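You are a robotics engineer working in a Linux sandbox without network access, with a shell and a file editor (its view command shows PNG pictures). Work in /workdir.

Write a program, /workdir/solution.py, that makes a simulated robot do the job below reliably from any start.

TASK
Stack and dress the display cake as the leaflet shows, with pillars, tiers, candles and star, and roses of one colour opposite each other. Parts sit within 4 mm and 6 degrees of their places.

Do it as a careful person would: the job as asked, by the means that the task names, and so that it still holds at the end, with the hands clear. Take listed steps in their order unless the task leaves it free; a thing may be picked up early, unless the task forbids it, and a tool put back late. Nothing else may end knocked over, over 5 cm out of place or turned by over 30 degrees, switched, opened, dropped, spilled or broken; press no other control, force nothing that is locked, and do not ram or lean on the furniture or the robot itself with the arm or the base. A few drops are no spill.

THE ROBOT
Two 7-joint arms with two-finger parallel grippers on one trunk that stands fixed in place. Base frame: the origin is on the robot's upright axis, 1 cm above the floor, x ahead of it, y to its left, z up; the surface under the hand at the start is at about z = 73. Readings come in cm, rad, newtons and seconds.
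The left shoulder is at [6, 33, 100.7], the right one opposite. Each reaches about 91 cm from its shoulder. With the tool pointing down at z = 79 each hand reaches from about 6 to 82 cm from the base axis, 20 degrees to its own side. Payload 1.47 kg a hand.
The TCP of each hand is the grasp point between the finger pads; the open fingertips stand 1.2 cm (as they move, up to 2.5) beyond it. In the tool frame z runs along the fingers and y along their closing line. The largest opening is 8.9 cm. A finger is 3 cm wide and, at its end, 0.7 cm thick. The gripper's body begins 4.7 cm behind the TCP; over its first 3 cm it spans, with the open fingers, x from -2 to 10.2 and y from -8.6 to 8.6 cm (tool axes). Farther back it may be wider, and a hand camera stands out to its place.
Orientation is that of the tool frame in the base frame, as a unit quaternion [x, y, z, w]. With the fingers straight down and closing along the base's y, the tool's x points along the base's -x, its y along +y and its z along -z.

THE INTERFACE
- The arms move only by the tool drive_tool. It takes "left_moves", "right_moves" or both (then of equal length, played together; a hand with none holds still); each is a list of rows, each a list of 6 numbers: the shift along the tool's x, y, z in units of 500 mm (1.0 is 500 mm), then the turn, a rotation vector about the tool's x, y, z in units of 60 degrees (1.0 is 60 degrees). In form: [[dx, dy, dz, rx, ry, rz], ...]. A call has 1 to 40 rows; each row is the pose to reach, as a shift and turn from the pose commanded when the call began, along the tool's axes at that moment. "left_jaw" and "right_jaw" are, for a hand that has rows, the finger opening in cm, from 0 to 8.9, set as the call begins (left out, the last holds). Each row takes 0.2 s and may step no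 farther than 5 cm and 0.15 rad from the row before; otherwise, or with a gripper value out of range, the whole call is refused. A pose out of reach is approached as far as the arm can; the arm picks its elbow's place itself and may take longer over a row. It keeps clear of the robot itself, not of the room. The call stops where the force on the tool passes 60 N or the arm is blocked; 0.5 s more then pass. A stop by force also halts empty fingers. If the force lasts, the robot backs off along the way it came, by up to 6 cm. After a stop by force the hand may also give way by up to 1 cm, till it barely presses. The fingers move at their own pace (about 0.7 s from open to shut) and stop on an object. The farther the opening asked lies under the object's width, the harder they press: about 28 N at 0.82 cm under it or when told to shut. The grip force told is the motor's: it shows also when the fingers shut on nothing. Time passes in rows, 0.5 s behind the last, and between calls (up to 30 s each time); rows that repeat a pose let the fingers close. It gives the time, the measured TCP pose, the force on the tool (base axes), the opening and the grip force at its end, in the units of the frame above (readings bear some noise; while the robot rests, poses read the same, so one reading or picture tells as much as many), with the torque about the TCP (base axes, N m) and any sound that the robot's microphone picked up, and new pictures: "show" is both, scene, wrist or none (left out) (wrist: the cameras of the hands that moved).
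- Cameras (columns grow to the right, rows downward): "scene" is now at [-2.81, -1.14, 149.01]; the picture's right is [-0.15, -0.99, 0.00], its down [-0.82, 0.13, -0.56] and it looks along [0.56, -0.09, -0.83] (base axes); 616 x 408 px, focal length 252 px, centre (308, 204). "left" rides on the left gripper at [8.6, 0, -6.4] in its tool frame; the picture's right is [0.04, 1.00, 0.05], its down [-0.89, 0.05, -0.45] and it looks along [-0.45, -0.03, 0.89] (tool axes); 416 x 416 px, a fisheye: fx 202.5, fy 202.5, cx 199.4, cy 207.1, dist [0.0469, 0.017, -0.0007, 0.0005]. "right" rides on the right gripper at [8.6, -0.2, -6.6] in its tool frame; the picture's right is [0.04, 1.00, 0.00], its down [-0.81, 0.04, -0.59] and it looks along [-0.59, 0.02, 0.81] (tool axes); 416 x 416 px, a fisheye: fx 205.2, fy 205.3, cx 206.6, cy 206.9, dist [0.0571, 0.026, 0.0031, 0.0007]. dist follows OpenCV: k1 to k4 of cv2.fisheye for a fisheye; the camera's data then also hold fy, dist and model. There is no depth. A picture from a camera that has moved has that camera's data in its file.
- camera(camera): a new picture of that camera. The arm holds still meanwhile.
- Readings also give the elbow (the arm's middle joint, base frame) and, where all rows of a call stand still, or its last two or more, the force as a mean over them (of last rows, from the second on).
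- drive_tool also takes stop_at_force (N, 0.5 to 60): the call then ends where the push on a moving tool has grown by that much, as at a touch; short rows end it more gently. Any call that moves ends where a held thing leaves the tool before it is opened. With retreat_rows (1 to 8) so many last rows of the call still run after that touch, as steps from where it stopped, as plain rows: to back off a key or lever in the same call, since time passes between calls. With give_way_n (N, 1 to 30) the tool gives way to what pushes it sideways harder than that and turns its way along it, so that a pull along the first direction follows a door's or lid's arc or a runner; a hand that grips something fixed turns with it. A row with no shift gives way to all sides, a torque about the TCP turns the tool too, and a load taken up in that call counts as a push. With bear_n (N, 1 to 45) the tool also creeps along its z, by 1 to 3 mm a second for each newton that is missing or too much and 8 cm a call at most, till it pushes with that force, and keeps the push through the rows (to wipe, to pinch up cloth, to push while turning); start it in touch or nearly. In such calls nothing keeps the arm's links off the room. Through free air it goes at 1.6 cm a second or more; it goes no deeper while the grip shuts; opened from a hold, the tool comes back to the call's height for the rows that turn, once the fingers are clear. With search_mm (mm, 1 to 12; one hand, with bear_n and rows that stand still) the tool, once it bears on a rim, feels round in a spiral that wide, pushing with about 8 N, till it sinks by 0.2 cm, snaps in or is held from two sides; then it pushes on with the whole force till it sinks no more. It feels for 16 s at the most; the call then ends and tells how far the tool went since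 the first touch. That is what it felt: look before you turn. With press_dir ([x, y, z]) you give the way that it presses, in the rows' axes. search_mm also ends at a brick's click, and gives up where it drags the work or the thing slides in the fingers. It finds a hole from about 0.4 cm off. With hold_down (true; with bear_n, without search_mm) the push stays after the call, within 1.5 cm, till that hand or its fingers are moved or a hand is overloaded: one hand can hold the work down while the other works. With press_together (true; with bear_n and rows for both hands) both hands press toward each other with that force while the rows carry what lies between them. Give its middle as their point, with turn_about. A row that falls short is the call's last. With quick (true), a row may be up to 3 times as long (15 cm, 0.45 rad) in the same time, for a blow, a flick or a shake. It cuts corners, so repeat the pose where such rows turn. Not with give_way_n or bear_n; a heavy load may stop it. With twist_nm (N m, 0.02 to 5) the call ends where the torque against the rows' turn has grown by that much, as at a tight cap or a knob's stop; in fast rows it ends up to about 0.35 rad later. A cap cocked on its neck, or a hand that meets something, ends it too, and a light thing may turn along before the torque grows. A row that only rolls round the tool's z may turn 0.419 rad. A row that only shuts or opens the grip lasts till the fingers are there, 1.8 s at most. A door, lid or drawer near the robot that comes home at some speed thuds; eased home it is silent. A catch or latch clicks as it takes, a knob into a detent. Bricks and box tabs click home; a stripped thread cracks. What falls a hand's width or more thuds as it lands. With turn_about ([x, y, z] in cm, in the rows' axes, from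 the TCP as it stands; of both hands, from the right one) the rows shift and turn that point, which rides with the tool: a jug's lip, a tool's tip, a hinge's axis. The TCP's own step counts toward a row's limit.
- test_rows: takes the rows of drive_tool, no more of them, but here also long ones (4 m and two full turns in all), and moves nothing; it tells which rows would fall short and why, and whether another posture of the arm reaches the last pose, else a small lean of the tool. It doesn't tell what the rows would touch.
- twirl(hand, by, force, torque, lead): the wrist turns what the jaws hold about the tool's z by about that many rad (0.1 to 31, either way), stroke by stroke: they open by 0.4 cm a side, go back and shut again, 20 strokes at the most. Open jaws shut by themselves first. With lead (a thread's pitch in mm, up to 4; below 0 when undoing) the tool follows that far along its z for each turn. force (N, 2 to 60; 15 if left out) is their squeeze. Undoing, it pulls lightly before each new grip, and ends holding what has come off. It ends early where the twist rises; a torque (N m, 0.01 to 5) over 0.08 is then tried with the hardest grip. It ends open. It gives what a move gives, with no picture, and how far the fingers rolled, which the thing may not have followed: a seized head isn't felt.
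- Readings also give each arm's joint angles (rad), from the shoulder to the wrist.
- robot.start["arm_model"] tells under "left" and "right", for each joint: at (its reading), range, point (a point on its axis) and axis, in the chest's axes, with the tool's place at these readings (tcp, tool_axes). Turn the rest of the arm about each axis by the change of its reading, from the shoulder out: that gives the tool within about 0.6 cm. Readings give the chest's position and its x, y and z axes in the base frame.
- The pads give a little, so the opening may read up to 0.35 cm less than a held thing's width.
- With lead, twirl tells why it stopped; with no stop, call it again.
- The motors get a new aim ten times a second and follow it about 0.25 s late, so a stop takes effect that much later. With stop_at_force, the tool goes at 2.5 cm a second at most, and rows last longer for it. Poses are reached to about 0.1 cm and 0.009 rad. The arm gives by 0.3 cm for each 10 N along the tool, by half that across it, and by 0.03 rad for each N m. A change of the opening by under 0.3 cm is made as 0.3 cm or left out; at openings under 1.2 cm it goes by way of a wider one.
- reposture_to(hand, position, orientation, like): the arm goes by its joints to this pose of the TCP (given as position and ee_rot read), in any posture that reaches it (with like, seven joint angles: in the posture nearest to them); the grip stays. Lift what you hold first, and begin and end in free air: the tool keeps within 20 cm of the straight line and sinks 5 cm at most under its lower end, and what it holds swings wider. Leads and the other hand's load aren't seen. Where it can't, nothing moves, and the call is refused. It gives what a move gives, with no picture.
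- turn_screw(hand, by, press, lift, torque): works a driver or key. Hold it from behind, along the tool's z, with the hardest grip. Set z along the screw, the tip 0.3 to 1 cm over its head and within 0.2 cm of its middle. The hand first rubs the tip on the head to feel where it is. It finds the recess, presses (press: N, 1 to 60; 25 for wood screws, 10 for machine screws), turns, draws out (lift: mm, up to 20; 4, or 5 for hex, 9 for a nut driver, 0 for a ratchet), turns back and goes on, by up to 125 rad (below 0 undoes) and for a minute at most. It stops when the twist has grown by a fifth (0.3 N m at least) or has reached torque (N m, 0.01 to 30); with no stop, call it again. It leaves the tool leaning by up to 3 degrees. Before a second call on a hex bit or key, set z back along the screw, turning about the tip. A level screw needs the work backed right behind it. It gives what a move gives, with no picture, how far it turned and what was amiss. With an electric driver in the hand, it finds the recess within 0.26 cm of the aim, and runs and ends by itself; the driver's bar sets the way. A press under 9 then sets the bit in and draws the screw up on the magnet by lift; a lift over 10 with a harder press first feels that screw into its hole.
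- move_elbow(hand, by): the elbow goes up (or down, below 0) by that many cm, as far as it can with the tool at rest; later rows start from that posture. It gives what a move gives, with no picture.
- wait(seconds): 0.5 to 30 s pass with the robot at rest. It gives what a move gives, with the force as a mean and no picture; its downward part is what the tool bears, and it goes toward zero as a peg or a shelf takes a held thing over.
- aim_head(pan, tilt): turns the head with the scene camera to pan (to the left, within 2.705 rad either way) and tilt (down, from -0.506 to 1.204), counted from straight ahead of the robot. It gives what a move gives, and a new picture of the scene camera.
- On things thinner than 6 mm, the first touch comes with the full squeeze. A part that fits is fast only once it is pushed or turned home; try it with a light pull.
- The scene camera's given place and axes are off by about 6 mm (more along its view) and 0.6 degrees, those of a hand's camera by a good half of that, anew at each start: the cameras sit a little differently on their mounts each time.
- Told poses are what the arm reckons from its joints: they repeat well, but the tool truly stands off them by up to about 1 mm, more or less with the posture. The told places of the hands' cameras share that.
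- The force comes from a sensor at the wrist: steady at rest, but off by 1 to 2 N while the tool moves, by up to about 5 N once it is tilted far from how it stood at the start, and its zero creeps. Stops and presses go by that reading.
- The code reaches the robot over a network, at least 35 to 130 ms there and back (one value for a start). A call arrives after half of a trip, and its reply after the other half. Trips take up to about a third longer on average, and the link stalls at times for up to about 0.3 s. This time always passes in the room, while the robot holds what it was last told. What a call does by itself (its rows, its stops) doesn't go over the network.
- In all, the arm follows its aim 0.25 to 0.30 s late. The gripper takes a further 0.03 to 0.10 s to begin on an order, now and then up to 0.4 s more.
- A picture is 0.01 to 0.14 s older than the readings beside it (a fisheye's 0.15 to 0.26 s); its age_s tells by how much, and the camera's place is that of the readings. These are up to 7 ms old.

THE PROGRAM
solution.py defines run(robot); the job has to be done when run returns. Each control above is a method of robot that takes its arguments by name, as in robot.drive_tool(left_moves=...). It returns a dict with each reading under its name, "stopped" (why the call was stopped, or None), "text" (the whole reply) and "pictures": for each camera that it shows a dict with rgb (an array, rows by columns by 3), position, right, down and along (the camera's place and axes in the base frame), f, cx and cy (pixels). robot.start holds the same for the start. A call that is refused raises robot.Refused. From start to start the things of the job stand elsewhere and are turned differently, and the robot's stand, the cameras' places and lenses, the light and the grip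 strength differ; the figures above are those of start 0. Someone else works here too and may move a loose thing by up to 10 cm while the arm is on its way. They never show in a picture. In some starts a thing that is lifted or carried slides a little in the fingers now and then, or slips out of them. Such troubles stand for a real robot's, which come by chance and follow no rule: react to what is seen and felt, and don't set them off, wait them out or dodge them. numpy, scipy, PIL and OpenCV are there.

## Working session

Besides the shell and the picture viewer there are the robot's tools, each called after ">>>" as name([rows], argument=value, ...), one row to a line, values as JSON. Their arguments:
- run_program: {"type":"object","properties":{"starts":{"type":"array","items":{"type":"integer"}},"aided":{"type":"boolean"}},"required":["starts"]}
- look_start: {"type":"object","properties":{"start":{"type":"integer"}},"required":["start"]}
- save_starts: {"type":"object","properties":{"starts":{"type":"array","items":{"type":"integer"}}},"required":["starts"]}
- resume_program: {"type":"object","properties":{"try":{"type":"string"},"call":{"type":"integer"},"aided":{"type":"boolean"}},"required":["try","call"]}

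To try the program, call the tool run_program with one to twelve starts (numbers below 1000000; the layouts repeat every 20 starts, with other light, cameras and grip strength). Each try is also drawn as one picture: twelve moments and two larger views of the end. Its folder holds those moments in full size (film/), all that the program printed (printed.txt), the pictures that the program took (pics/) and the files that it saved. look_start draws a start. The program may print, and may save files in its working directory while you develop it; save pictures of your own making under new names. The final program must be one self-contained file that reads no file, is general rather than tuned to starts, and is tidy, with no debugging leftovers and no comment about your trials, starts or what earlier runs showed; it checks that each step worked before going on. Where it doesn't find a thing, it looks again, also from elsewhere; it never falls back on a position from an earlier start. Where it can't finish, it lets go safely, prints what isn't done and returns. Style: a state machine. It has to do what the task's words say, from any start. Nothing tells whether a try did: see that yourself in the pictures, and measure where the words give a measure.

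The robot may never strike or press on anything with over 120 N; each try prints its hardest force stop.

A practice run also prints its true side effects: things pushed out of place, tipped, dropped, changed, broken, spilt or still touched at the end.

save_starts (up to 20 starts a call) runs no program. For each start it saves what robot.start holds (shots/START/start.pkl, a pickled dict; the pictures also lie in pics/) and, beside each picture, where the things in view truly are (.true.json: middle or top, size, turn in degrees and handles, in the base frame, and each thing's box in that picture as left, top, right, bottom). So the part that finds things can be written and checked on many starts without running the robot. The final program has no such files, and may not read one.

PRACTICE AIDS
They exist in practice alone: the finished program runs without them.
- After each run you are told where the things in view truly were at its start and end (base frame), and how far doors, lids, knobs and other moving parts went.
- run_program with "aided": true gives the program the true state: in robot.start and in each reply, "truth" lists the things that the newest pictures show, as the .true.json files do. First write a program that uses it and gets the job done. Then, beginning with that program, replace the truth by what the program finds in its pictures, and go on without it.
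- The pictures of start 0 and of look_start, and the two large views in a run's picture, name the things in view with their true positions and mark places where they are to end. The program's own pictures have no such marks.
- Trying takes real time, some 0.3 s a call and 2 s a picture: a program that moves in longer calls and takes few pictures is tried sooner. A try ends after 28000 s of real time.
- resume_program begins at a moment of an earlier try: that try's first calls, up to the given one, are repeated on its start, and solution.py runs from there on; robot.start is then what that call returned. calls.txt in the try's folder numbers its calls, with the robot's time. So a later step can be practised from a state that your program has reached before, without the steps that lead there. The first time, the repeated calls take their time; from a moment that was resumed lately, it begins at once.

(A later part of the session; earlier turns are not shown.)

```bash
cd /workdir && cat src/30_scene.py src/40_arm.py
```

```text
# ------------------------------------------------------------------------------------- scene

TABLE_LEVEL = 73.5                          # roughly; it is measured
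WORK_CENTRE, WORK_REACH = (55, -8), 52      # the part of the table that is searched
CLUTTER = 10.0                              # how high the things on the table stand
SEEN = 0.4                                  # the share of its outline that tells a thing is there
HOLDERS = {"pillar": "pillar holder", "candle": "candle holder", "star": "candle holder"}


def calibrate(cake, views):
    """Set the hand cameras' mounts and colour gains from their views of the bottom tier's holes.

    Gives the pose of the tier's foot and the scale of the kit.
    """
    shape = cake.shape
    views = [view for view in views if Outline(shape, cake.pose, view, []).on_hole.sum() > shape.on_hole.sum() / 2]
    foot = scan(shape, shift(*grid(span(1.5, 0.5), span(1.5, 0.5), span(1.5, 0.5))) @ cake.pose, views, [], 0.5)
    foot = hole_turn(shape, fit(shape, foot, views, [], np.array([1, 1, 1, 0, 0, 0])), views, [])
    deck = foot @ shift(z=shape.deck)
    cameras = list({view.camera.name: view.camera for view in views}.values())
    seen = []
    for view in views:
        where = scan(shape, shift(*grid(span(0.8, 0.2), span(0.8, 0.2))) @ foot, [view], [], 0.2)
        where = fit(shape, where, [view], [], np.array([0.5, 0.5, 0.5, 0.01, 0.01, 0.03]), deck)
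        for outline in outlines(shape, where, [view], []):
            outline.match(where, 1.5)
            outline.trust *= outline.on_hole
            seen.append(outline)

    def errors(trial):
        turning, growth, own = trial[0], trial[1], trial[2:].reshape(len(cameras), 9)
        sized = turn("z", turning) @ np.diag([1 + growth] * 3 + [1]) @ shift(z=-shape.deck)
        result = [own[:, :3].ravel() / 0.4, own[:, 3:6].ravel() / 0.01]
        for camera, values in zip(cameras, own):
            camera.mount = twist(values[:6])
            place = shift(*values[6:]) @ deck @ sized
            result += [outline.misfit(place) for outline in seen if outline.view.camera is camera]
        return np.concatenate(result)

    best = least_squares(errors, np.zeros(2 + 9 * len(cameras)), method="lm")
    if best.cost > 0.15 * sum(outline.trust.sum() for outline in seen):
        raise Trouble("the views of the bottom tier do not agree")
    scale = shape.scale * (1 + best.x[1])
    deck = shift(*best.x[2:].reshape(-1, 9)[:, 6:].mean(0)) @ deck @ turn("z", best.x[0])
    return deck @ shift(z=-KINDS[shape.name].deck * scale), scale


def balance(cake, views):
    """Take out each camera's colour cast, by the icing on the bottom tier."""
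    spots = apply(cake.pose, np.vstack([ring(radius * cake.shape.scale, 24, cake.shape.deck) for radius in (2, 5.5)]))
    for camera in {view.camera.name: view.camera for view in views}.values():
        camera.gains = np.ones(3)
        colours = np.vstack([view.sample(view.project(spots)[None])[0][view.shows(view.project(spots))]
                             for view in views if view.camera is camera])
        if len(colours) > 20:
            unclipped = colours[colours.max(1) <= max(0.9, np.percentile(colours.max(1), 15))]
            gains = np.array(ICING) / np.median(unit(unclipped), 0)
            camera.gains = gains / gains.mean()


def find_cake(views):
    """The bottom tier, roughly, from afar."""
    offsets, options = shift(*grid(span(3, 0.6), span(1.8, 0.6), span(1.8, 0.6))), []
    nominal = Shape("bottom tier", 1.0)
    spots, _ = blobs("cream", nominal.girth, TABLE_LEVEL + nominal.deck, views, WORK_CENTRE, WORK_REACH)
    for x, y, _ in spots[:4]:
        balance(Thing(nominal, shift(x, y, TABLE_LEVEL)), views)
        for scale in 1 + span(0.08, 0.04):
            shape = Shape(nominal.name, scale)
            where = scan(shape, offsets @ shift(x, y, TABLE_LEVEL), views, [], 0.5)
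            where = fit(shape, where, views, [], np.array([1, 1, 0.7, 0, 0, 0]))
            options.append((agreement(shape, where[None], views, [], 0.5)[0], Thing(shape, where)))
    return best_of(options, 0.35, "the bottom tier")


def find_leaflet(poses, views, cake, slack):
    """The leaflet, of whatever width, near one of the poses."""
    options = []
    for width in np.arange(37, 49, 2.5 * slack):
        card = Leaflet(width)
        where = fit(card, scan(card, poses, views, [cake], slack), views, [cake], np.array([1, 1, 0.3, 0, 0.01, 0.05]))
        options.append((agreement(card, where[None], views, [cake], slack / 2)[0], Thing(card, where)))
    return best_of(options, 0.35, "the leaflet")


def read_leaflet(leaflet, views, blockers):
    """The roses that the plan has left and right, in line with the star, and the other ones."""
    spots, hues = apply(leaflet.pose, leaflet.shape.roses), [[], []]
    for view in views:
        pixels = view.project(spots)
        seen = view.shows(pixels) & (unit(view.eye - spots) @ leaflet.pose[:3, :3] @ leaflet.shape.front > 0.3)
        for blocker in blockers:
            seen &= ~blocker.hides(spots.reshape(-1, 3), view.eye).reshape(seen.shape)
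        redness = np.log(view.sample(pixels) + 0.02) @ (1, -2, 1)
        for i in range(4):
            hues[i % 2].extend(redness[i, seen[i]])
    difference = np.median(hues[0]) - np.median(hues[1]) if all(hues) else 0
    if abs(difference) < 0.15:
        raise Trouble("the leaflet's plan cannot be read")
    return ("red rose", "yellow rose") if difference > 0 else ("yellow rose", "red rose")


def find_wall(views, level):
    """A frame on the table's right edge, where the wall begins; its y points into the room."""
    y, angle = grid(np.arange(-70, -42, 0.4), span(15, 1))
    frames = shift(WORK_CENTRE[0], y, level) @ turn("z", angle)
    line, score = span(24, 1)[:, None] * (1, 0, 0), 0.0
    for view in views:
        table, wall = (view.project(apply(frames, line + (0, aside, 0))) for aside in (1.5, -3))
        rise = np.log((view.sample(wall)[..., 2] + 0.04) / (view.sample(table)[..., 2] + 0.04))
        score += (rise.clip(-0.8, 0.8) * view.shows(table) * view.shows(wall)).mean(1)
    return frames[np.argmax(score + 0.01 * y)]


def best_of(options, least, what):
    score, best = max(options, key=lambda option: option[0], default=(0, None))
    if score < least:
        raise Trouble(f"{what} is not to be seen")
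    return best


class Scene:
    """What is known of the table: the kit's things, and the fixtures to keep clear of."""

    def __init__(self, shoulders):
        self.things, self.shapes = [], {}
        self.table = Thing(Solid((200, 200, 0, -100, 0)), shift(z=TABLE_LEVEL))
        self.cake = self.leaflet = self.wall = None
        self.known_to = -100.0          # left of this y the table may bear things that are not listed
        self.trunk = [Thing(Solid((0, 0, 9, 0, z - 6)), shift(x, y)) for x, y, z in shoulders]

    @property
    def level(self):
        return self.table.pose[2, 3]

    @property
    def fixtures(self):
        unknown = Thing(Solid((200, 100, 0, -100, CLUTTER)), shift(y=self.known_to + 100), self.table)
        result = [*self.trunk, self.table, unknown]
        if self.leaflet:
            rear, = apply(inv(self.wall) @ self.leaflet.pose, self.leaflet.shape.extent[None] * (1, 0.5, 0))
            result += [self.leaflet, Thing(Solid((200, 50, 0, 0, 300)), self.wall @ shift(y=-50, z=-100)),
                       Thing(Solid((50, 200, 0, 0, 300)), self.wall @ shift(rear[0] + 50, z=-100))]
        return result

    def others(self, *left_out):
        return [thing for thing in self.things if thing not in left_out]

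    def of_kind(self, name):
        return [thing for thing in self.things if thing.shape.name == name]

    def missing(self):
        return [name for name, kind in KINDS.items() if len(self.of_kind(name)) < kind.count]

    def outline_room(self, views):
        """Find the bottom tier, the leaflet and the wall from afar."""
        cake = find_cake(views)
        balance(cake, views)
        x, y, angle = grid(np.arange(10, 38), np.arange(-42, -5), span(18, 3))
        self.leaflet = find_leaflet(shift(*cake.pose[:3, 3]) @ shift(x, y, LEAFLET_FOOT) @ turn("z", angle),
                                    views, cake, 0.7)
        self.cake, self.things, self.table.local = cake, [cake], shift(z=cake.pose[2, 3])
        self.wall = find_wall(views, self.level)

    def measure(self, views):
        """From close views of the bottom tier: the cameras, the kit's scale and the table's level."""
        balance(self.cake, views)
        for _ in range(2):
            where, scale = calibrate(self.cake, views)
            self.shapes = {name: Shape(name, scale) for name in KINDS}
            self.cake.shape, self.cake.local, self.table.local = self.shapes["bottom tier"], where, shift(z=where[2, 3])
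        x, y, angle = grid(span(3, 0.5), span(3, 0.5), span(3, 1.5))
        poses = shift(x, y, self.level + LEAFLET_FOOT - self.leaflet.pose[2, 3]) @ self.leaflet.pose @ turn("z", angle)
        self.leaflet = find_leaflet(poses, views, self.cake, 0.4)

    def vacant(self, points, room):
        """Which points have that much room from every known thing."""
        return np.min([thing.distance(points) for thing in self.things + [self.leaflet]], 0) > room

    def standing(self, shape, views):
        """Sightings (score, pose, carrier) of a shape that stands on the table."""
        spots, _ = blobs(shape.paint, shape.girth, self.level + shape.body, views, WORK_CENTRE, WORK_REACH)
        for x, y, _ in spots[self.vacant(spots, 0.8 * shape.girth)][:6]:
            where = shift(x, y, self.level)
            if not shape.block.any():
                where, _ = located(shape, where, views, self.things, 0.4 * shape.girth)
            where, score = located(shape, turned_to_fit(shape, where, views, self.things), views, self.things, 0.5)
            yield score, where, None

    def slotted(self, shape, views):
        """Sightings of a shape that stands in a hole of its holder."""
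        for holder in self.of_kind(HOLDERS[shape.name]):
            for centre, _ in holder.shape.holes:
                where = holder.pose @ shift(*centre) @ shift(z=-shape.peg)
                if self.vacant(Thing(shape, where).middle[None], 1.0)[0]:
                    where, score = located(shape, turned_to_fit(shape, where, views, self.things), views, self.things, 0)
                    yield score, where, holder

    def take_stock(self, views):
        """Add to the list whichever of the missing things the views show."""
        for name in sorted(self.missing(), key=lambda name: -self.shapes[name].girth):
            shape = self.shapes[name]
            sightings = list(self.slotted(shape, views) if name in HOLDERS else self.standing(shape, views))
            for score, where, carrier in sorted(sightings, key=lambda sighting: -sighting[0]):
                thing = Thing(shape, where)
                if score > SEEN and name in self.missing() and self.vacant(thing.middle[None], 0.5 * shape.girth)[0]:
                    thing.put(where, carrier)
                    self.things.append(thing)
        if not self.missing():
            self.known_to = max(self.known_to, *(thing.middle[1] + thing.shape.girth + 2 for thing in self.things))

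    def suspects(self, name, views):
        """Points on the table, or on what stands on it, where a fallen part may be; the likeliest first."""
        shape, found = self.shapes[name], []
        floors = [(self.level, WORK_CENTRE, WORK_REACH)]
        floors += [(thing.pose[2, 3] + thing.shape.deck, thing.middle, thing.shape.radius + 1)
                   for thing in self.things if thing.shape.girth > 2]
        for level, centre, reach in floors:
            spots, scores = blobs(shape.paint, shape.girth, level + shape.girth, views, centre, reach)
            found += [pair for pair, free in zip(zip(scores, spots), self.vacant(spots, 0.1)) if free][:6]
        return [spot for _, spot in sorted(found, key=lambda pair: -pair[0])]

    def pick_out(self, name, spot, views):
        """Add a part to the list if these close views show it near the spot, however it lies."""
        shape = self.shapes[name]
        where, score = tumbled(shape, spot, views, self.things, self.things + [self.table])
        if score > SEEN:
            self.things.append(Thing(shape, where))
        return score > SEEN

    def forget(self, thing):
        for rider in [each for each in self.things if each.carrier is thing]:
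            self.forget(rider)
        self.things.remove(thing)

    def track(self, thing, views):
        """Bring a thing's pose up to date; false if the views do not show it where it was."""
        where, score = located(thing.shape, thing.pose, views, self.others(thing), 0.5)
        if score > SEEN:
            thing.put(where, thing.carrier)
        return score > SEEN

    def follow_cake(self, views):
        """Bring the cake's pose up to date, also if it has been pushed some way."""
        cake = self.cake
        if not self.track(cake, views):
            where = scan(cake.shape, shift(*grid(span(12, 0.6), span(12, 0.6))) @ cake.pose, views, [], 0.5)
            where, score = located(cake.shape, where, views, [], 0.6)
            if score < SEEN / 2:
                raise Trouble("the cake is not to be seen")
            cake.local = where
            cake.local = turned_to_fit(cake.shape, where, views, self.others(cake))
            self.track(cake, views)


# -------------------------------------------------------------------------------------- arms

def fingertip(gap):
    """How far the fingertips stand beyond the TCP at this opening."""
    return np.interp(gap, (0, 1.5, 3, 5, 7, WIDE_OPEN), (2.5, 2.55, 2.5, 2.3, 1.9, 1.25))


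def hand_balls(gap):
    """The gripper and its camera as balls (x, y, z, radius) in the tool frame."""
    tip, inner = fingertip(gap), gap / 2
    root = np.array([0, inner + 1.5, tip - 4.8, 1.6])
    knuckle = np.array([0, 3.8 + 0.38 * gap, -4.1 - 0.27 * gap, 1.4])
    finger = np.array([(x, inner + 0.35, tip - 0.35, 0.38) for x in (-1.15, -0.4, 0.4, 1.15)]
                      + [(x, inner + 0.68, tip - back, 0.72) for x in span(0.8, 0.8) for back in (1.5, 2.6, 3.7)]
                      + [root, (root + knuckle) / 2, knuckle])
    body = [(0, y, -7.3, 3.0) for y in span(2.9, 2.9)] + [(0, y, -11.5, 3.9) for y in (-2, 2)]
    body += [(0, 0, -16, 4.7), (0, 0, -20.5, 4.7), (9.2, 0, -8.3, 2.4), (6, 0, -10.7, 1.8), (-4.2, 0, -10.2, 2.7)]
    return np.vstack([finger, finger * (1, -1, 1, 1), body])


def hand_hulls(gap):
    """Convex sets of points (tool frame) that between them cover the gripper."""
    tip, inner = fingertip(gap), gap / 2
    finger = [((-1.7, 1.7), (inner - 0.12, inner + 1.0), (tip - 1, tip + 0.2)),
              ((-1.7, 1.7), (inner - 0.12, inner + 1.7), (tip - 4.2, tip - 0.6)),
              ((-1.8, 1.8), (inner, inner + 3.0), (tip - 6.5, tip - 3.2)),
              ((-1.8, 1.8), (0.5 + 0.35 * gap, 5.4 + 0.35 * gap), (-8, tip - 5.9))]
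    boxes = [np.stack(grid(*(np.linspace(*ends, 5) for ends in box)), 1)
             for box in finger + [((-2.6, 2.6), (-5.4, 5.4), (-8, -4.7))]]
    return boxes + [box * (1, -1, 1) for box in boxes[:-1]]


class Link:
    """The robot's controls, and its newest readings."""

    def __init__(self, robot):
        self.robot, self.reading = robot, dict(robot.start)

    def call(self, control, **arguments):
        try:
            reply = getattr(self.robot, control)(**arguments)
        except self.robot.Refused as refusal:
            raise NoWay(f"{control} was refused: {refusal}") from refusal
        self.reading.update(reply)
        return reply

    def look(self, camera):
        return View(self.call("camera", camera=camera.name)["pictures"][camera.name], camera)


class Arm:
    """One arm: its kinematics, its bulk, its moves and its camera."""

    def __init__(self, link, side):
        self.link, self.side = link, side
        model = link.reading["arm_model"][side]
        chest = pose(link.reading["chest position"], np.transpose(link.reading["chest axes"]))
        self.rest, self.limits = np.array(model["at"]), np.transpose(model["range"])
        self.pivots = apply(chest, np.array(model["point"]))
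        self.axes = unit(np.array(model["axis"]) @ chest[:3, :3].T)
        self.rest_tool = chest @ pose(model["tcp"], np.transpose(model["tool_axes"]))
        self.camera = Camera(side, np.eye(4), np.ones(3))
        self.load, self.commanded = None, self.pose
        self.way_out = None             # where to go back to, while the hand is down among things

    @property
    def pose(self):
        return pose(self.read("position"), Rotation.from_quat(self.read("ee_rot")).as_matrix())

    def read(self, name):
        return np.array(self.link.reading[f"{self.side}_{name}"], float)

    def forward(self, joints):
        """The tool's pose, and each joint's pivot and axis, for many postures."""
        frames, pivots, axes = shift(np.zeros(len(joints))), [], []
        for pivot, axis, angles in zip(self.pivots, self.axes, (joints - self.rest).T):
            pivots.append(frames[:, :3, :3] @ pivot + frames[:, :3, 3])
            axes.append(frames[:, :3, :3] @ axis)
            frames[:, :3, :3] = frames[:, :3, :3] @ Rotation.from_rotvec(angles[:, None] * axis).as_matrix()
            frames[:, :3, 3] = pivots[-1] - frames[:, :3, :3] @ pivot
        return frames @ self.rest_tool, np.stack(pivots, 1), np.stack(axes, 1)

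    def solve(self, targets):
        """Postures for many tool poses, and the strain of each (infinite if it is out of reach).

        The first joint is fixed so that the elbow stays up and, on the right, away from the wall.
        """
        x, y, _ = (targets[:, :3, 3] - 25 * targets[:, :3, 2] - self.pivots[0]).T
        bearing, sign = np.arctan2(y, x), np.sign(self.axes[0, 2])
        swing = bearing
        if self.side == "right":
            far = np.clip((np.hypot(x, y) - 45) / 15, 0, 1)
            swing = (1 - far) * (np.minimum(bearing, 0) - 0.25) + far * np.maximum(bearing, 0.1)
        yaw = np.arctan2(-targets[:, 0, 1] - targets[:, 1, 0], targets[:, 1, 1] - targets[:, 0, 0])
        joints = np.stack(np.broadcast_arrays(sign * swing, 0.2, sign * (bearing - swing), 1.8, 0, 1.0,
                                              sign * (bearing - yaw) + np.pi), 1)
        for _ in range(25):
            tools, pivots, axes = self.forward(joints)
            slopes = np.concatenate([np.cross(axes, tools[:, None, :3, 3] - pivots), 30 * axes], 2)[:, 1:]
            error = np.hstack([(targets - tools)[:, :3, 3], 30 * rotation_vector(targets @ inv(tools))])
            step = (slopes @ np.linalg.solve(slopes.transpose(0, 2, 1) @ slopes + np.eye(6), error[..., None]))[..., 0]
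            joints[:, 1:] += step * np.minimum(1, 0.3 / (np.abs(step).max(1, keepdims=True) + 1e-9))
        joints[:, 4:] = wrapped(joints[:, 4:], 2 * np.pi)
        slack = np.minimum(joints - self.limits[0], self.limits[1] - joints).min(1)
        length = norm(self.pivots[3] - self.pivots[1]) + norm(self.pivots[5] - self.pivots[3])
        spare = length - norm(pivots[:, 5] - pivots[:, 1], axis=1)
        strain = sum(3 * np.maximum(1 - share, 0) for share in (slack / 0.4, spare / 3, np.abs(joints[:, 5]) / 0.3))
        return joints, np.where((norm(error, axis=1) < 0.1) & (slack > 0.12) & (spare > 0.8), strain, np.inf)

    def arm_balls(self, joints):
        """The links from the upper arm to the wrist as balls, for many postures."""
        _, pivots, axes = self.forward(joints)
        shoulder, upper, elbow, wrist, flange = (pivots[:, i] for i in (1, 2, 3, 5, 6))
        forearm = axes[:, 4] * np.sign((axes[:, 4] * (elbow - wrist)).sum(1, keepdims=True))
        behind = axes[:, 6] * (axes[:, 6] * (wrist - flange)).sum(1, keepdims=True)
        centres = [(shoulder + upper) / 2, upper, elbow - 5.5 * axes[:, 3], elbow + 3 * axes[:, 3], flange + behind,
                   wrist - 4 * axes[:, 5], wrist + 4 * axes[:, 5], *(wrist + way * forearm for way in (8, 16, 24))]
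        return np.stack(centres, 1), np.full(len(centres), 5.3)

    def balls(self, joints, gap):
        """Centres and radii of the balls of arm, hand and load, for many postures."""
        hand = hand_balls(gap)
        if self.load:
            skin = self.load.shape.points[np.linspace(0, len(self.load.shape.points) - 1, 89).astype(int)]
            hand = np.vstack([hand, np.c_[apply(self.load.local, skin), np.full(len(skin), 0.2)]])
        centres, radii = self.arm_balls(joints)
        return np.hstack([centres, apply(self.forward(joints)[0], hand[:, :3])]), np.r_[radii, hand[:, 3]]

    def distance(self, points):
        """How far the points lie outside the room that this arm needs as it stands."""
        centres, radii = self.balls(self.read("joint angles")[None], self.read("finger_gap"))
        gaps = [norm(points - centre, axis=-1) - radius for centre, radius in zip(centres[0], radii) if radius > 1.5]
        return np.min(gaps, 0) - 2.5

    def drive(self, rows, jaw=None, **options):
        """Play rows; gives why the call was stopped, or None."""
        if jaw is not None:
            options[f"{self.side}_jaw"] = float(np.clip(jaw, 0, WIDE_OPEN))
        return self.link.call("drive_tool", **{f"{self.side}_moves": rows.tolist()}, **options)["stopped"]

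    def glide(self, target, speed=8.0, **options):
        """Go straight to a pose, at about so many cm a second; gives why it was stopped, or None."""
        change = inv(self.commanded) @ target
        way, turning = change[:3, 3], rotation_vector(change)
        count = int(np.clip(np.ceil(max(norm(way) / (0.2 * speed), norm(turning) / 0.1)), 1, 39))
        shares = np.minimum(np.arange(1, count + 2) / count, 1)
        return self.arrive(target, self.drive(shares[:, None] * np.r_[way / 50, turning / np.radians(60)], **options))

    def arrive(self, target, stopped):
        """Keep track of the pose from which the next rows count."""
        self.commanded = self.pose if stopped or norm((target - self.pose)[:3, 3]) > 0.5 else target
        return stopped

    def set_jaw(self, opening):
        if abs(opening - self.read("finger_gap")) > 0.2:
            self.drive(np.zeros((2, 6)), opening)

    def back_out(self):
        if self.way_out is not None:
            target, self.way_out = self.way_out, None
            if self.glide(target, 2.5, stop_at_force=15):
                raise Trouble(f"the {self.side} hand was stopped on its way out")

    def swing(self, target, joints, splits=2):
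        """Go to a pose by the joints, in smaller parts if the robot will not do it in one."""
        orientation = Rotation.from_matrix(target[:3, :3]).as_quat().tolist()
        try:
            reply = self.link.call("reposture_to", hand=self.side, position=target[:3, 3].tolist(),
                                   orientation=orientation, like=joints.tolist())
        except NoWay:
            if not splits:
                raise
            halfway = (self.read("joint angles") + joints) / 2
            self.swing(self.forward(halfway[None])[0][0], halfway, splits - 1)
            self.swing(target, joints, splits - 1)
            return
        if self.arrive(target, reply["stopped"]):
            raise Trouble(f"the {self.side} arm was {reply['stopped']}")
        if np.abs(self.read("joint angles") - joints).max() > 0.5:
            raise NoWay(f"the {self.side} arm took another posture")

    def holds(self, shape):
        return self.read("finger_force") > 1.2 and -0.45 < self.read("finger_gap") - shape.width < 0.45

    def cover(self, view):
        """Mark what this hand hides in a view."""
        for hull in hand_hulls(self.read("finger_gap")):
            view.cover(apply(self.pose, hull))
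        return view

    def look(self):
        """A picture from the hand's camera, once the arm has come to rest."""
        self.drive(np.zeros((2, 6)))
        return self.cover(self.link.look(self.camera))
```

```bash
cd /workdir && cat src/50_plan.py
```

```text
# ---------------------------------------------------------------------------------- planning

STAND_OFF = 7.0     # how far behind a grip the hand looks at the part
UPRIGHT = 25        # degrees of lean beyond which a part counts as fallen
HOVER = 1.6         # how far over its seat a part's foot is aimed


def crowding(centres, radii, obstacles, margin=0.0):
    """For each set of balls a cost that grows as it nears the obstacles; infinite if it touches."""
    cost = np.zeros(len(centres))
    for obstacle in obstacles:
        free = ((obstacle.distance(centres) - 1.15 * radii - 0.05 - margin) / (0.6 + 0.7 * radii)).min(1)
        cost += np.where(free < 0, np.inf, 10 * np.maximum(1 - free, 0) ** 2)
    return cost


def opening_for(shape):
    return shape.width + 1.6


def grip_on(shape, pitch, offset, bite):
    """The tool's pose in the part's frame: tipped about the closing line, off the pads' middle by
    offset, and with the fingertips that far (bite) beyond the point that they take."""
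    return shift(z=shape.grip) @ turn("y", -pitch) @ DOWNWARD @ shift(offset, 0, bite - fingertip(shape.width))


def grips_for(part):
    """Grips on a part as (cost, tool's pose in the part's frame), the best first."""
    shape, options = part.shape, []
    if lean(part.pose) > UPRIGHT:
        for pitch, offset, bite in itertools.product((-140, *span(120, 15)), span(1, 0.5), (1.5, 1.1, 0.8, 0.5, 0.3)):
            if -45 <= lean(part.pose) - abs(pitch) <= 65:
                cost = abs(pitch) / 12 + 2 * (pitch < 0) + 4 * offset ** 2 + 2.5 / bite
                options.append((cost, grip_on(shape, pitch, offset, bite)))
    else:
        for pitch, offset, shallow in itertools.product(span(45, 15), span(0.7, 0.7), (0, 0.6)):
            sine, cosine = np.sin(np.radians(pitch)), np.cos(np.radians(pitch))
            bite = (shape.grip - shape.tips - shallow - 1.3 * abs(sine) + offset * sine) / cosine
            if bite > 0.4:
                cost = abs(pitch) / 8 + (pitch / 20) ** 2 + 2 * (pitch < 0) + 4 * abs(offset) + 20 * shallow
                options.append((cost, grip_on(shape, pitch, offset, bite)))
    return sorted(options, key=lambda option: option[0])


class Planner:
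    """Chooses hands, grips and ways that keep clear of everything in the scene."""

    def __init__(self, arms, scene):
        self.arms, self.scene = arms, scene
        self.shunned = []       # (arm, tool pose) of what has been tried in vain

    def other(self, arm):
        return next(each for each in self.arms if each is not arm)

    def obstacles(self, *left_out):
        return [thing for thing in self.scene.things + self.scene.fixtures if thing not in left_out]

    @staticmethod
    def hand_cost(tools, gap, obstacles):
        """The cost of each row of tool poses (rows, steps, 4, 4) for the hand alone."""
        balls = hand_balls(gap)
        centres = apply(tools, balls[:, :3]).reshape(len(tools), -1, 3)
        return crowding(centres, np.tile(balls[:, 3], tools.shape[1]), obstacles)

    @staticmethod
    def arm_cost(arm, tools, cost, obstacles):
        """Adds to each row's finite cost what its worst pose costs the arm."""
        cost, open_rows = cost.copy(), np.isfinite(cost)
        if open_rows.any():
            joints, strain = arm.solve(tools[open_rows].reshape(-1, 4, 4))
            strain += crowding(*arm.arm_balls(joints), obstacles)
            cost[open_rows] += strain.reshape(-1, tools.shape[1]).max(1)
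        return cost

    def stance_costs(self, arms, tools, gap, lift, obstacles):
        """For each arm, the cost of working at each tool pose, with the ways up and back from it."""
        steps = np.stack([tools, tools @ shift(z=-STAND_OFF), shift(z=lift) @ tools,
                          tools @ shift(z=-1.5), tools @ shift(z=-4), shift(z=lift / 2) @ tools], 1)
        cost = np.where(tools[:, 2, 2] < 0.05, 0.5 * (1 + tools[:, 0, 0]), np.inf)
        open_rows = np.isfinite(cost)
        if open_rows.any():
            cost[open_rows] += self.hand_cost(steps[open_rows], gap, obstacles)
        return [self.arm_cost(arm, steps[:, :3], cost + self.reluctance(arm, tools), obstacles) for arm in arms]

    def reluctance(self, arm, tools):
        """A cost for tool poses that are like ones tried in vain."""
        return sum(8.0 * (norm((tools - tool)[:, :3] * (1, 1, 1, 0.1), axis=(1, 2)) < 1.3)
                   for which, tool in self.shunned if which is arm)

    def hover_height(self, part, seat):
        """How far over its seat the part hangs free of its neighbours."""
        heights = part.shape.peg + HOVER + np.arange(8.0)
        skin = apply(shift(z=heights) @ seat.pose, part.shape.points[::7])
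        free = np.min([thing.distance(skin).min(1) for thing in self.obstacles(part)], 0)
        return heights[np.argmax(free > 1.0)]

    def choose_grip(self, part, seat):
        """The best (cost, arm, tool's pose in the part's frame) to take the part, and to bring it to the seat if any."""
        shape, obstacles, best = part.shape, self.obstacles(part), (np.inf, None, None)
        angles = np.arange(0, 360, 180 if shape.name == "star" else 15)
        spins, matching = turn("z", angles), (angles[:, None] - angles) % (shape.period or 15) == 0
        for cost, grip in grips_for(part):
            if cost + 1 > best[0]:
                break
            tools = part.pose @ spins @ grip
            level = np.abs(tools[:, 2, 1]) < 0.2
            totals = self.stance_costs(self.arms, tools[level], opening_for(shape), shape.peg + 1.5, obstacles)
            if not np.isfinite(totals).any():
                continue
            if seat:
                gives = self.stance_costs(self.arms, seat.pose @ shift(z=shape.drop) @ spins @ grip, shape.width + 1,
                                          self.hover_height(part, seat), obstacles)
                totals = [take + np.where(matching, give, np.inf).min(1)[level] for take, give in zip(totals, gives)]
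            for arm, total in zip(self.arms, totals):
                total += cost + 0.03 * abs(part.middle[1] - arm.pivots[0, 1])
                if total.min() < best[0]:
                    best = (total.min(), arm, spins[level][total.argmin()] @ grip)
        return best

    def choose_errand(self, seats, parts):
        """The (seat, part, arm, grip) to go on with. With no seat, the part lies so that it has to be turned over first."""
        fallen = [part for part in parts if lean(part.pose) > UPRIGHT and any(seat.shape is part.shape for seat in seats)]
        for seat, choice in [*((seat, fallen) for seat in (*seats, None)), *((seat, parts) for seat in seats)]:
            options = [(*self.choose_grip(part, seat), part) for part in choice if not seat or part.shape is seat.shape]
            cost, arm, grip, part = min(options, key=lambda option: option[0], default=(np.inf, None, None, None))
            if np.isfinite(cost):
                return seat, part, arm, grip
        raise NoWay(f"no hand can bring the {seats[0].shape.name} to its seat")

    def choose_spin(self, arm, seat):
        """The turn about its seat's axis in which the held part is best put in."""
        part = arm.load
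        spins = turn("z", np.arange(0, 360, part.shape.period or 5))
        tools = seat.pose @ shift(z=part.shape.drop) @ spins @ inv(part.local)
        cost, = self.stance_costs([arm], tools, part.shape.width + 1, self.hover_height(part, seat),
                                  self.obstacles(part))
        cost += 0.4 * norm(rotation_vector(inv(arm.pose) @ tools), axis=1)
        mouth = apply(seat.pose, (part.shape.peg + 0.3) * UP[None])
        cost += [2.0 * any(thing.hides(mouth, eye)[0] for thing in self.scene.others(part))
                 for eye, in apply(tools, HAND_EYE[None])]
        if not np.isfinite(cost.min()):
            raise NoWay(f"no room to put the {part.shape.name} in")
        return spins[cost.argmin()]

    def choose_rest(self, arm):
        """The tool's pose that sets the held part down on a free spot of the table, as near as may be to how it rests."""
        part, obstacles, level = arm.load, self.obstacles(arm.load), self.scene.level
        spots = self.scene.cake.pose[:3, 3] + np.vstack([ring(radius, 24) for radius in (18, 23)])
        room = np.min([thing.distance(spots + UP) for thing in obstacles if thing is not self.scene.table], 0)
        spin, tilt = grid(np.arange(0, 360, 30), span(65, 5))
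        tools = turn("z", spin) @ turn("y", tilt) @ DOWNWARD
        tools = inv(shift(*(tools @ part.local @ shift(z=part.shape.height / 2))[:, :3, 3].T)) @ tools
        balls = hand_balls(part.shape.width + 1)
        part_low = apply(tools @ part.local, part.shape.points)[..., 2].min(1) - part.shape.profile[0, 1]
        hand_low = (apply(tools, balls[:, :3])[..., 2] - 1.3 * balls[:, 3]).min(1)
        tools = shift(z=0.1 - np.minimum(part_low, hand_low)) @ tools
        unrest = 0.5 * np.abs(lean(tools @ part.local) - part.shape.rest) + 6 * np.maximum(part_low - hand_low, 0)
        tools, unrest = (each[unrest < unrest.min() + 8] for each in (tools, unrest))
        for spot in spots[np.argsort(-room)[:12]]:
            cost, = self.stance_costs([arm], shift(*spot) @ tools, part.shape.width + 1, 2 * HOVER, obstacles)
            if np.isfinite(cost).any():
                return shift(*spot) @ tools[np.argmin(cost + unrest)]
        raise NoWay(f"no room to set the {part.shape.name} down")

    def viewpoints(self, arm, point, aims):
        """Tool poses, turned unlike each other, that have the point at these places in the tool frame."""
        ahead, aside, spin = grid((-15, 0, 15, 30, 45), span(22, 22), np.arange(0, 360, 30))
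        turned = shift(*point) @ turn("x", aside) @ turn("y", -ahead) @ turn("z", spin) @ DOWNWARD
        chosen, novelty = [], np.full(len(turned), 3.0)
        for aim in aims:
            tools = turned @ inv(shift(*aim))
            joints, cost = arm.solve(tools)
            cost += crowding(*arm.balls(joints, WIDE_OPEN), self.obstacles() + [self.other(arm)], 1.5)
            cost += np.hypot(ahead, aside) / 20 + 0.5 * tools[:, 0, 0] - 5 * novelty
            pick = np.argmin(cost)
            if np.isfinite(cost[pick]):
                chosen.append((joints[pick, 6], tools[pick]))
                novelty = np.minimum(novelty, norm(turned - turned[pick], axis=1) @ (1, 0, 1.5, 0))
        return [tool for _, tool in sorted(chosen, key=lambda choice: choice[0])]

    def route(self, arm, goal):
        """Poses and postures that lead to the goal over what stands between, no higher than need be."""
        obstacles = self.obstacles(arm.load) + [self.other(arm)]
        here, gap, best = arm.pose, arm.read("finger_gap"), (np.inf, None)
        lowest = min(here[2, 3], goal[2, 3])
        for rise, pull in itertools.product(np.arange(0, 44, 4), (0, 0.12, 0.25)):
            detour = 0.2 * rise + 15 * pull
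            if detour > best[0]:
                continue
            stops = [shift(*(pull * (arm.pivots[0] - end[:3, 3])[:2]), max(lowest + rise - end[2, 3], 0)) @ end
                     for end in (here, goal) if pull or lowest + rise > end[2, 3] + 1]
            stops = np.array(stops + [goal])
            joints, strain = arm.solve(stops)
            if not np.isfinite(strain[:-1]).all():
                continue
            postures = np.vstack([arm.read("joint angles"), joints])
            path = np.vstack([np.linspace(a, b, 3 + int(np.abs((b - a) * (30, 30, 30, 30, 20, 20, 8)).max()))
                              for a, b in zip(postures, postures[1:])])
            centres, radii = arm.balls(path, gap)
            free = np.array([(obstacle.distance(centres) - radii).min(1) for obstacle in obstacles])
            wanted = np.minimum(np.minimum(free[:, 0], free[:, -1]), 2.5) - 0.1
            short = np.maximum(wanted - free.min(1), 0)
            if (short <= np.maximum(0.5 * wanted, 0.1)).all() and detour + 5 * short.sum() < best[0]:
                best = (detour + 5 * short.sum(), list(zip(stops, joints)))
        if best[1] is None:
            self.shunned.append((arm, goal))
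            raise NoWay(f"no clear way for the {arm.side} hand")
        return best[1]

    def travel(self, arm, goal):
        if norm(goal - arm.commanded) > 0.01:
            for stop, joints in self.route(arm, goal):
                arm.swing(stop, joints)

    def park(self, arm, away_from=None):
        """Take the hand to its own side, from where its camera overlooks the table; high up if that is near a point."""
        x, y, z = arm.pivots[0]
        goal = shift(x + 24, y + 3, z + 7) @ turn("z", -30 * np.sign(y)) @ DOWNWARD
        if away_from is not None and norm(away_from[:2] - goal[:2, 3]) < 24:
            goal = shift(z=28) @ goal
        self.travel(arm, goal)
```

```bash
cd /workdir && cat src/60_job.py dev/harness.py dev/job_run.py
```

```text
# --------------------------------------------------------------------------------------- job

CALIBRATION_AIMS = ((3, 0, 7), (7, 6, 10), (3, 0, 8.5), (7, -6, 10), (-1, 0, 16), (12, 0, 14), (2, 0, 7.5))
TOUCH = 3.5         # N at which a move toward the cake or a part is stopped
PATIENCE = 12       # troubles with one part after which the job is given up
IN_PLACE = 0.3      # how far from its seat a part may be seen and count as home


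@dataclass(eq=False)
class Seat:
    """The place of one part on the cake, and the part once it is there."""
    step: int
    shape: Shape
    under: "Seat"
    local: np.ndarray
    part: Thing = None

    @property
    def pose(self):
        return (self.under.part or self.under).pose @ self.local

    def suits(self, where):
        """Whether a part at this pose is home."""
        error = inv(self.pose) @ where
        return norm(error[:3, 3]) < IN_PLACE and lean(error) < 6


def lay_out(cake, shapes, roses, angle):
    """The seats in the leaflet's order. The star and the first roses line up at the angle on the cake."""
    def in_hole(step, name, under, index):
        centre, _ = under.shape.holes[index]
        return Seat(step, shapes[name], under, shift(*(centre - shapes[name].peg * UP)) @ turn("z", angle))

    bottom = Seat(1, cake.shape, None, None, cake)
    seats = [in_hole(2, roses[(index + angle // 90) % 2], bottom, index) for index in range(4)]
    seats += [in_hole(3, "pillar", bottom, index) for index in range(4, 8)]
    rise = seats[-1].local[2, 3] + shapes["pillar"].deck - shapes["middle tier"].peg
    middle = Seat(4, shapes["middle tier"], bottom, shift(z=rise))
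    top = Seat(5, shapes["top tier"], middle, shift(z=middle.shape.deck))
    return seats + [middle, top, *(in_hole(6, "candle", middle, index) for index in range(4)), in_hole(7, "star", top, 0)]


def probe_offsets(spacing, count=31):
    """Places at which to feel for a hole, as shifts along and across the hand's view; the likeliest first."""
    along, across = grid(span(5, 1), span(3, 1))
    x, y = spacing * (along + across % 2 / 2), spacing * across * np.sqrt(0.75)
    return list(shift(x, y)[np.argsort(np.hypot(x, 1.7 * y), kind="stable")[:count]])


class State(Enum):
    OVERVIEW = auto()
    SURVEY = auto()
    CHOOSE = auto()
    INSPECT = auto()
    SEARCH = auto()
    LOCATE = auto()
    GRASP = auto()
    CARRY = auto()
    AIM = auto()
    INSERT = auto()
    RELEASE = auto()
    VERIFY = auto()
    SET_DOWN = auto()
    RECOVER = auto()
    FINISH = auto()
    DONE = auto()


class Job:
    """The state machine. Each state is a method that does one step and gives the next state."""

    def __init__(self, robot):
        self.link = Link(robot)
        self.arms = [Arm(self.link, side) for side in ("left", "right")]
        self.head = Camera("scene", np.eye(4), np.ones(3))
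        self.scene = Scene([arm.pivots[1] for arm in self.arms])
        self.planner = Planner(self.arms, self.scene)
        self.seats = []
        self.troubles = 0               # since the last part went home
        self.inspected = 2              # the leaflet's step before which the cake was last found in order
        self.last_known = None          # where to begin looking for a lost part
        self.seat = self.part = self.grip = self.spin = self.held_view = self.probes = self.has_slid = None

    def run(self):
        state = State.OVERVIEW
        while state is not State.DONE:
            state = self.step(state)

    def step(self, state):
        try:
            return getattr(self, state.name.lower())()
        except Trouble as trouble:
            print(f"{state.name.lower()}: {trouble}")
            self.troubles += 1
            return State.RECOVER if self.troubles < PATIENCE else State.FINISH

    # Helpers of the states.

    def views_of(self, arm, point, aims):
        """Pictures of a point from those viewpoints that the hand can get to."""
        self.planner.park(self.planner.other(arm), point)
        views = []
        for tool in self.planner.viewpoints(arm, point, aims):
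            with suppress(NoWay):
                self.planner.travel(arm, tool)
                if not arm.load:
                    arm.set_jaw(WIDE_OPEN)
                views.append(arm.look())
        return views

    def table_views(self, arm):
        """Pictures of this hand's side of the table; from other places after each trouble."""
        x, y, _ = self.scene.cake.middle
        side, sway = np.sign(arm.pivots[0, 1]), min(self.troubles, 3) * ring(2, 5)[2 * self.troubles % 5]
        spots = [(x + ahead, y - 4 + side * aside, self.scene.level) for ahead, aside in ((12, 26), (-3, 30), (-16, 20))]
        return [view for spot in spots for view in self.views_of(arm, spot + sway, [(1, 0, 20)])]

    def close_views(self, point):
        """Some pictures of a point from unlike sides, and from as near as there is room."""
        views = []
        for distance, arm in itertools.product((10, 18), self.arms[::1 if point[1] > 0 else -1]):
            if len(views) < 3:
                views += self.views_of(arm, point, [(2, 0, distance)] * 4)
        return views

    def lose(self, thing):
        """Strike a thing off the list, so that it is searched for."""
        self.last_known = thing.middle
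        self.scene.forget(thing)
        for seat in self.seats:
            if seat.part not in self.scene.things:
                seat.part = None

    def confirm(self, part):
        """Look at the part that is to be taken."""
        if not self.scene.track(part, [self.arm.look()]):
            self.planner.shunned.append((self.arm, self.arm.pose))
            self.lose(part.carrier or part)
            raise Trouble(f"the {part.shape.name} is no longer where it was")

    def tool_over_seat(self, height):
        return self.seat.pose @ shift(z=height) @ self.spin @ inv(self.part.local)

    def hover(self):
        return self.tool_over_seat(self.planner.hover_height(self.part, self.seat))

    def free_drop(self):
        """How far over its seat the held part must be let go, lest the fingertips touch the cake."""
        shape = self.part.shape
        tips = np.vstack([hand_balls(shape.width + 0.5)[:4] * (1, side, 1, 1) for side in (-1, 1)])
        lowest = (apply(inv(self.part.local), tips[:, :3])[:, 2] - tips[:, 3]).min()
        return max(shape.peg + 0.15 - lowest, 0) if shape.drop else 0

    def let_go(self, where, carrier):
        arm, part = self.arm, self.arm.load
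        arm.set_jaw(part.shape.width + 1)
        part.put(where, carrier)
        arm.load, arm.way_out = None, arm.pose @ shift(z=-STAND_OFF)
        arm.back_out()

    # The states.

    def overview(self):
        """Find the cake, the leaflet and the wall from afar."""
        for arm in self.arms:
            self.planner.park(arm)
        self.link.call("aim_head", pan=-0.15 + 0.1 * wrapped(self.troubles, 3), tilt=0.92)
        self.scene.outline_room([arm.look() for arm in self.arms] + [self.link.look(self.head)])
        return State.SURVEY

    def survey(self):
        """Calibrate on the cake, list the parts and read the leaflet."""
        scene, views = self.scene, []
        for arm in self.arms:
            views += self.views_of(arm, scene.cake.middle, CALIBRATION_AIMS) + self.table_views(arm)
        scene.measure(views)
        scene.take_stock(views)
        roses = read_leaflet(scene.leaflet, views, scene.things)
        across = 90 * round((90 - heading(scene.cake.pose)) / 90)
        self.seats = lay_out(scene.cake, scene.shapes, roses, across)
        return State.CHOOSE

    def choose(self):
        """Pick the next seat, and the part, hand and grip for it."""
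        if self.scene.missing():
            return State.SEARCH
        vacant = [seat for seat in self.seats if seat.part is None]
        step = vacant[0].step if vacant else self.seats[-1].step + 1
        if vacant:
            seats = sorted((seat for seat in vacant if seat.step == step), key=lambda seat: -seat.pose[0, 3])
            loose = self.scene.others(*(seat.part for seat in self.seats))
            self.seat, self.part, self.arm, self.grip = self.planner.choose_errand(seats, loose)
        if step != self.inspected:
            self.inspected = step
            return State.INSPECT
        return State.LOCATE if vacant else State.FINISH

    def inspect(self):
        """Look the cake over: where it stands, and that it still bears all that was put on."""
        scene, arm = self.scene, self.arm
        tiers = [scene.cake] + [seat.part for seat in self.seats if seat.part and seat.shape.soft]
        views = self.views_of(arm, tiers[-1].middle, [(3, 0, 10)] * 2) if not arm.load else []
        views += self.views_of(arm, tiers[-1].middle, [(2, 0, 18)] * (4 - len(views)))
        scene.follow_cake(views)
        for part in [seat.part for seat in self.seats if seat.part]:
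            if part in tiers:
                scene.track(part, views)
            if absent(part, views, scene.others(part)):
                self.lose(part)
                raise Trouble(f"the {part.shape.name} is not in its seat")
        return State.CARRY if arm.load else State.CHOOSE

    def search(self):
        """Look for what is missing: first standing as it should, then fallen over."""
        scene, views = self.scene, []
        for arm in self.arms:
            views += self.views_of(arm, scene.cake.middle, [(2, 0, 26)] * 2) + self.table_views(arm)
        scene.follow_cake(views)
        scene.take_stock(views)
        for name in scene.missing():
            for spot in [] if name in HOLDERS.values() else scene.suspects(name, views)[:4]:
                if scene.pick_out(name, spot, self.close_views(spot)):
                    break
        if scene.missing():
            raise Trouble(f"not found: {', '.join(scene.missing())}")
        return State.CHOOSE

    def locate(self):
        """Bring the hand over the part and see just where that is."""
        arm, tool = self.arm, self.part.pose @ self.grip @ shift(z=-STAND_OFF)
        self.planner.park(self.planner.other(arm), tool[:3, 3])
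        arm.set_jaw(min(opening_for(self.part.shape), arm.read("finger_gap")))
        self.planner.travel(arm, tool)
        arm.set_jaw(opening_for(self.part.shape))
        self.confirm(self.part)
        return State.GRASP

    def grasp(self):
        """Go down, centre the fingers on the part, take it and lift it."""
        arm, part, shape = self.arm, self.part, self.part.shape
        arm.way_out = part.pose @ self.grip @ shift(z=-STAND_OFF)
        arm.glide(arm.way_out)
        if arm.glide(part.pose @ self.grip, 2.5, stop_at_force=2 * TOUCH):
            self.planner.shunned.append((arm, arm.pose))
            raise Trouble(f"the hand met something on its way to the {shape.name}")
        self.confirm(part)
        arm.glide(part.pose @ self.grip, 1.0)
        arm.set_jaw(shape.width - shape.squeeze)
        if not arm.holds(shape):
            self.planner.shunned.append((arm, arm.pose))
            raise Trouble(f"the fingers missed the {shape.name}")
        part.put(part.pose, arm)
        arm.load, arm.way_out = part, shift(z=shape.peg + 1.5) @ arm.pose
        self.held_view, self.probes, self.has_slid = arm.look(), probe_offsets(shape.catch), False
        arm.back_out()
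        return State.CARRY if self.seat else State.SET_DOWN

    def carry(self):
        """Bring the part over its seat."""
        self.spin = self.planner.choose_spin(self.arm, self.seat)
        self.planner.travel(self.arm, self.hover())
        return State.AIM

    def aim(self):
        """See just where the seat is, and whether the part has slid in the fingers."""
        arm, part, base = self.arm, self.part, self.seat.under.part
        view = arm.look()
        if not arm.holds(part.shape):
            raise Trouble(f"the {part.shape.name} has left the fingers")
        known = base.local
        if not self.scene.track(base, [view]):
            self.inspected = None
            raise Trouble(f"the {base.shape.name} is no longer where it was")
        if part.shape.soft and norm(base.local - known) < 0.4:
            base.local = known          # a tier in the hand hides too much of it to tell finer
        if not unmoved(part, self.held_view, view):
            known = part.local
            part.put(slid_pose(part, view, self.scene.others(part)), arm)
            self.held_view = view
            if norm(part.local - known) > 0.3:
                self.probes, self.has_slid = probe_offsets(part.shape.catch, len(self.probes)), True
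                return State.CARRY
        elif not part.shape.soft:
            part.put(trimmed_pose(part, view, self.scene.others(part)), arm)
        return State.INSERT

    def insert(self):
        """Lower the part into its seat by touch; where it meets the rim, try a little beside."""
        arm, part, shape = self.arm, self.part, self.part.shape
        drop = self.free_drop()
        if drop > shape.peg - shape.entry:
            return State.SET_DOWN
        offset = pad_frame(part) @ self.probes.pop(0) @ inv(pad_frame(part))
        arm.way_out = offset @ self.hover()
        arm.glide(arm.way_out, 3.0)
        legs = (shape.peg + 0.35 + 0.5 * self.has_slid, 1.5), (shape.peg - 0.5, 0.3), (drop + 0.2, 1.0), (drop, 0.3)
        for height, speed in legs:
            if arm.glide(offset @ self.tool_over_seat(max(height, drop)), speed, stop_at_force=TOUCH):
                break
        depth = shape.peg - (inv(self.seat.pose) @ part.pose)[2, 3]
        if depth > min(shape.entry * (1 + 0.7 * self.has_slid), shape.peg - drop - 0.2) or not arm.holds(shape):
            return State.RELEASE
        if self.has_slid or depth < -0.2:
            sight = part.pose[:3, 3] - apply(arm.pose, HAND_EYE[None])[0]
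            part.put(shift(*(sight * (0.1 - depth) / max(-sight[2], 0.5 * norm(sight)))) @ part.pose, arm)
            self.has_slid = False       # the touch has told how far along the line of sight its foot is
        arm.back_out()
        if not self.probes:
            raise Trouble(f"the {shape.name} does not go in")
        return State.AIM

    def release(self):
        self.seat.part = self.part
        self.let_go(self.seat.pose, self.seat.under.part)
        return State.VERIFY

    def verify(self):
        """See that the part has gone home."""
        part = self.part
        where, score = seated_pose(part, [self.arm.look()], self.scene.others(part))
        self.checked = (where, score)
        if score < SEEN or not self.seat.suits(where):
            where, score = seated_pose(part, self.close_views(part.middle), self.scene.others(part))
            print("second look", self.checked[1], (self.checked[0] - self.seat.pose)[:3, 3], score, (where - self.seat.pose)[:3, 3])
        if score < SEEN or not self.seat.suits(where):
            self.lose(part)
            raise Trouble(f"the {part.shape.name} has not gone home")
        self.troubles, self.planner.shunned = 0, []
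        return State.CHOOSE

    def set_down(self):
        """Lay the part on the table, to be taken anew."""
        arm = self.arm
        tool = self.planner.choose_rest(arm)
        self.planner.park(self.planner.other(arm), tool[:3, 3])
        self.planner.travel(arm, shift(z=2 * HOVER) @ tool)
        arm.glide(tool, 1.0, stop_at_force=TOUCH)
        self.let_go(self.part.pose, None)
        self.lose(self.part)
        raise Trouble(f"the {self.part.shape.name} had to be set down")

    def recover(self):
        """Get the hand clear after a trouble, and go on from what it holds."""
        arm = self.arm
        if not self.seats:
            return State.OVERVIEW
        if arm.load and not arm.holds(arm.load.shape):
            self.lose(arm.load)
            arm.load = None
        if arm.way_out is not None and not arm.load:
            arm.set_jaw(max(self.part.shape.width + 1, arm.read("finger_gap")))
        arm.back_out()
        if not arm.load:
            return State.CHOOSE
        ready = self.seat and all(seat.part for seat in self.seats if seat.step < self.seat.step)
        if not ready or not self.probes or self.troubles % 4 == 0:
            return State.SET_DOWN
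        return State.CARRY if self.inspected else State.INSPECT

    def finish(self):
        """Let go of anything still held, take the hands clear and tell what is not done."""
        with suppress(Trouble):
            self.recover()
        with suppress(Trouble):
            if self.arm.load:
                self.set_down()
        for arm in self.arms:
            with suppress(Trouble):
                self.planner.park(arm)
        vacant = [seat.shape.name for seat in self.seats if seat.part is None] if self.seats else ["the whole job"]
        print("Not done: " + ", ".join(vacant) if vacant else "The cake is stacked and dressed.")
        return State.DONE


def run(robot):
    Job(robot).run()


# ================================================================= development harness
import pickle as _pickle, time as _time, traceback as _tb
NAMES = {'bottom cake tier': 'bottom tier', 'middle cake tier': 'middle tier', 'top cake tier': 'top tier', 'cake pillar': 'pillar',
         'cake candle': 'candle', 'star topper': 'star', 'red sugar rose': 'red rose', 'yellow sugar rose': 'yellow rose',
         'pick holder': 'candle holder', 'pillar holder': 'pillar holder'}


class Proxy:
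    def __init__(self, robot):
        self._r, self.start, self.Refused = robot, robot.start, robot.Refused
        self.log, self.tag, self.truth = [('start', '', {}, self._pack(robot.start))], '', []

    def _pack(self, reply):
        reply = dict(reply)
        if reply.get('pictures'):
            reply['pictures'] = {k: {**p, 'rgb': cv2.imencode('.png', p['rgb'])[1]} for k, p in reply['pictures'].items()}
        return reply

    def __getattr__(self, name):
        def call(**kw):
            try:
                reply = getattr(self._r, name)(**kw)
            except self._r.Refused as ex:
                self.log.append((name, self.tag, kw, {'refused': str(ex)}))
                raise
            self.log.append((name, self.tag, kw, self._pack(reply)))
            if reply.get('pictures') and 'truth' in reply:
                self.truth = reply['truth']
            return reply
        return call

    def note(self, what, value):
        self.log.append(('note', self.tag, what, value))

    def save(self):
        _pickle.dump(self.log, open('log.pkl', 'wb'))


class DevJob(Job):
    def snapshot(self):
        sc = self.scene
        return dict(things=[(t.shape.name, t.pose.copy(), getattr(t.carrier, 'side', None)) for t in sc.things],
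                    part=sc.things.index(self.part) if self.part in sc.things else None, arm=self.arm and self.arm.side,
                    seat=self.seat and self.seat.pose, scale=sc.cake and sc.cake.shape.scale, level=sc.level, grip=self.grip,
                    checked=getattr(self, 'checked', None), time=_time.time())

    def step(self, state):
        px = self.link.robot
        px.tag = state.name.lower() + ' ' + (self.part.shape.name if self.part else '')
        before = self.part and self.part.local
        nxt = super().step(state)
        px.note('state', dict(self.snapshot(), state=state.name, next=nxt.name))
        if (state.name, nxt.name) == ('INSERT', 'AIM'):
            print('miss', len(px.log), self.part.shape.name[:3], end='; ')
        if (state.name, nxt.name) == ('AIM', 'CARRY'):
            print('slid', len(px.log), self.part.shape.name[:3], np.round((self.part.local - before)[:3, 3], 2), end='; ')
        if state is State.SURVEY:
            px.note('cams', {'v': {a.side: (a.camera.mount, a.camera.gains) for a in self.arms}})
            sc = self.scene
            px.note('room', dict(leaflet=(sc.leaflet.pose, sc.leaflet.shape.extent[1]), wall=sc.wall, known_to=sc.known_to))
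        return nxt

    def search(self):
        px, sc = self.link.robot, self.scene
        views, truth = [], []
        for arm in self.arms:
            views += self.views_of(arm, sc.cake.middle, [(2, 0, 26)] * 2)
            truth += px.truth
            views += self.table_views(arm)
            truth += px.truth
        sc.follow_cake(views)
        sc.take_stock(views)
        for t in truth:
            n = NAMES.get(t['name'])
            if n in sc.missing() and all(norm(x.pose[:2, 3] - t['centre'][:2]) > 1 for x in sc.of_kind(n)):
                print('LOST', n, t['centre'], t['tilt'])
                px.tag = 'close ' + n
                self.close_views(np.array(t['centre']))
                object.__setattr__(KINDS[n], 'count', KINDS[n].count - 1)
                self.seats.remove(self.seat)
                if n in ('pillar', 'middle tier', 'top tier'):
                    return State.FINISH
        return State.FINISH if sc.missing() else State.CHOOSE


def run(robot):
    px = Proxy(robot)
    try:
        DevJob(px).run()
    except Exception:
        print(_tb.format_exc()[-700:])
    px.save()
```

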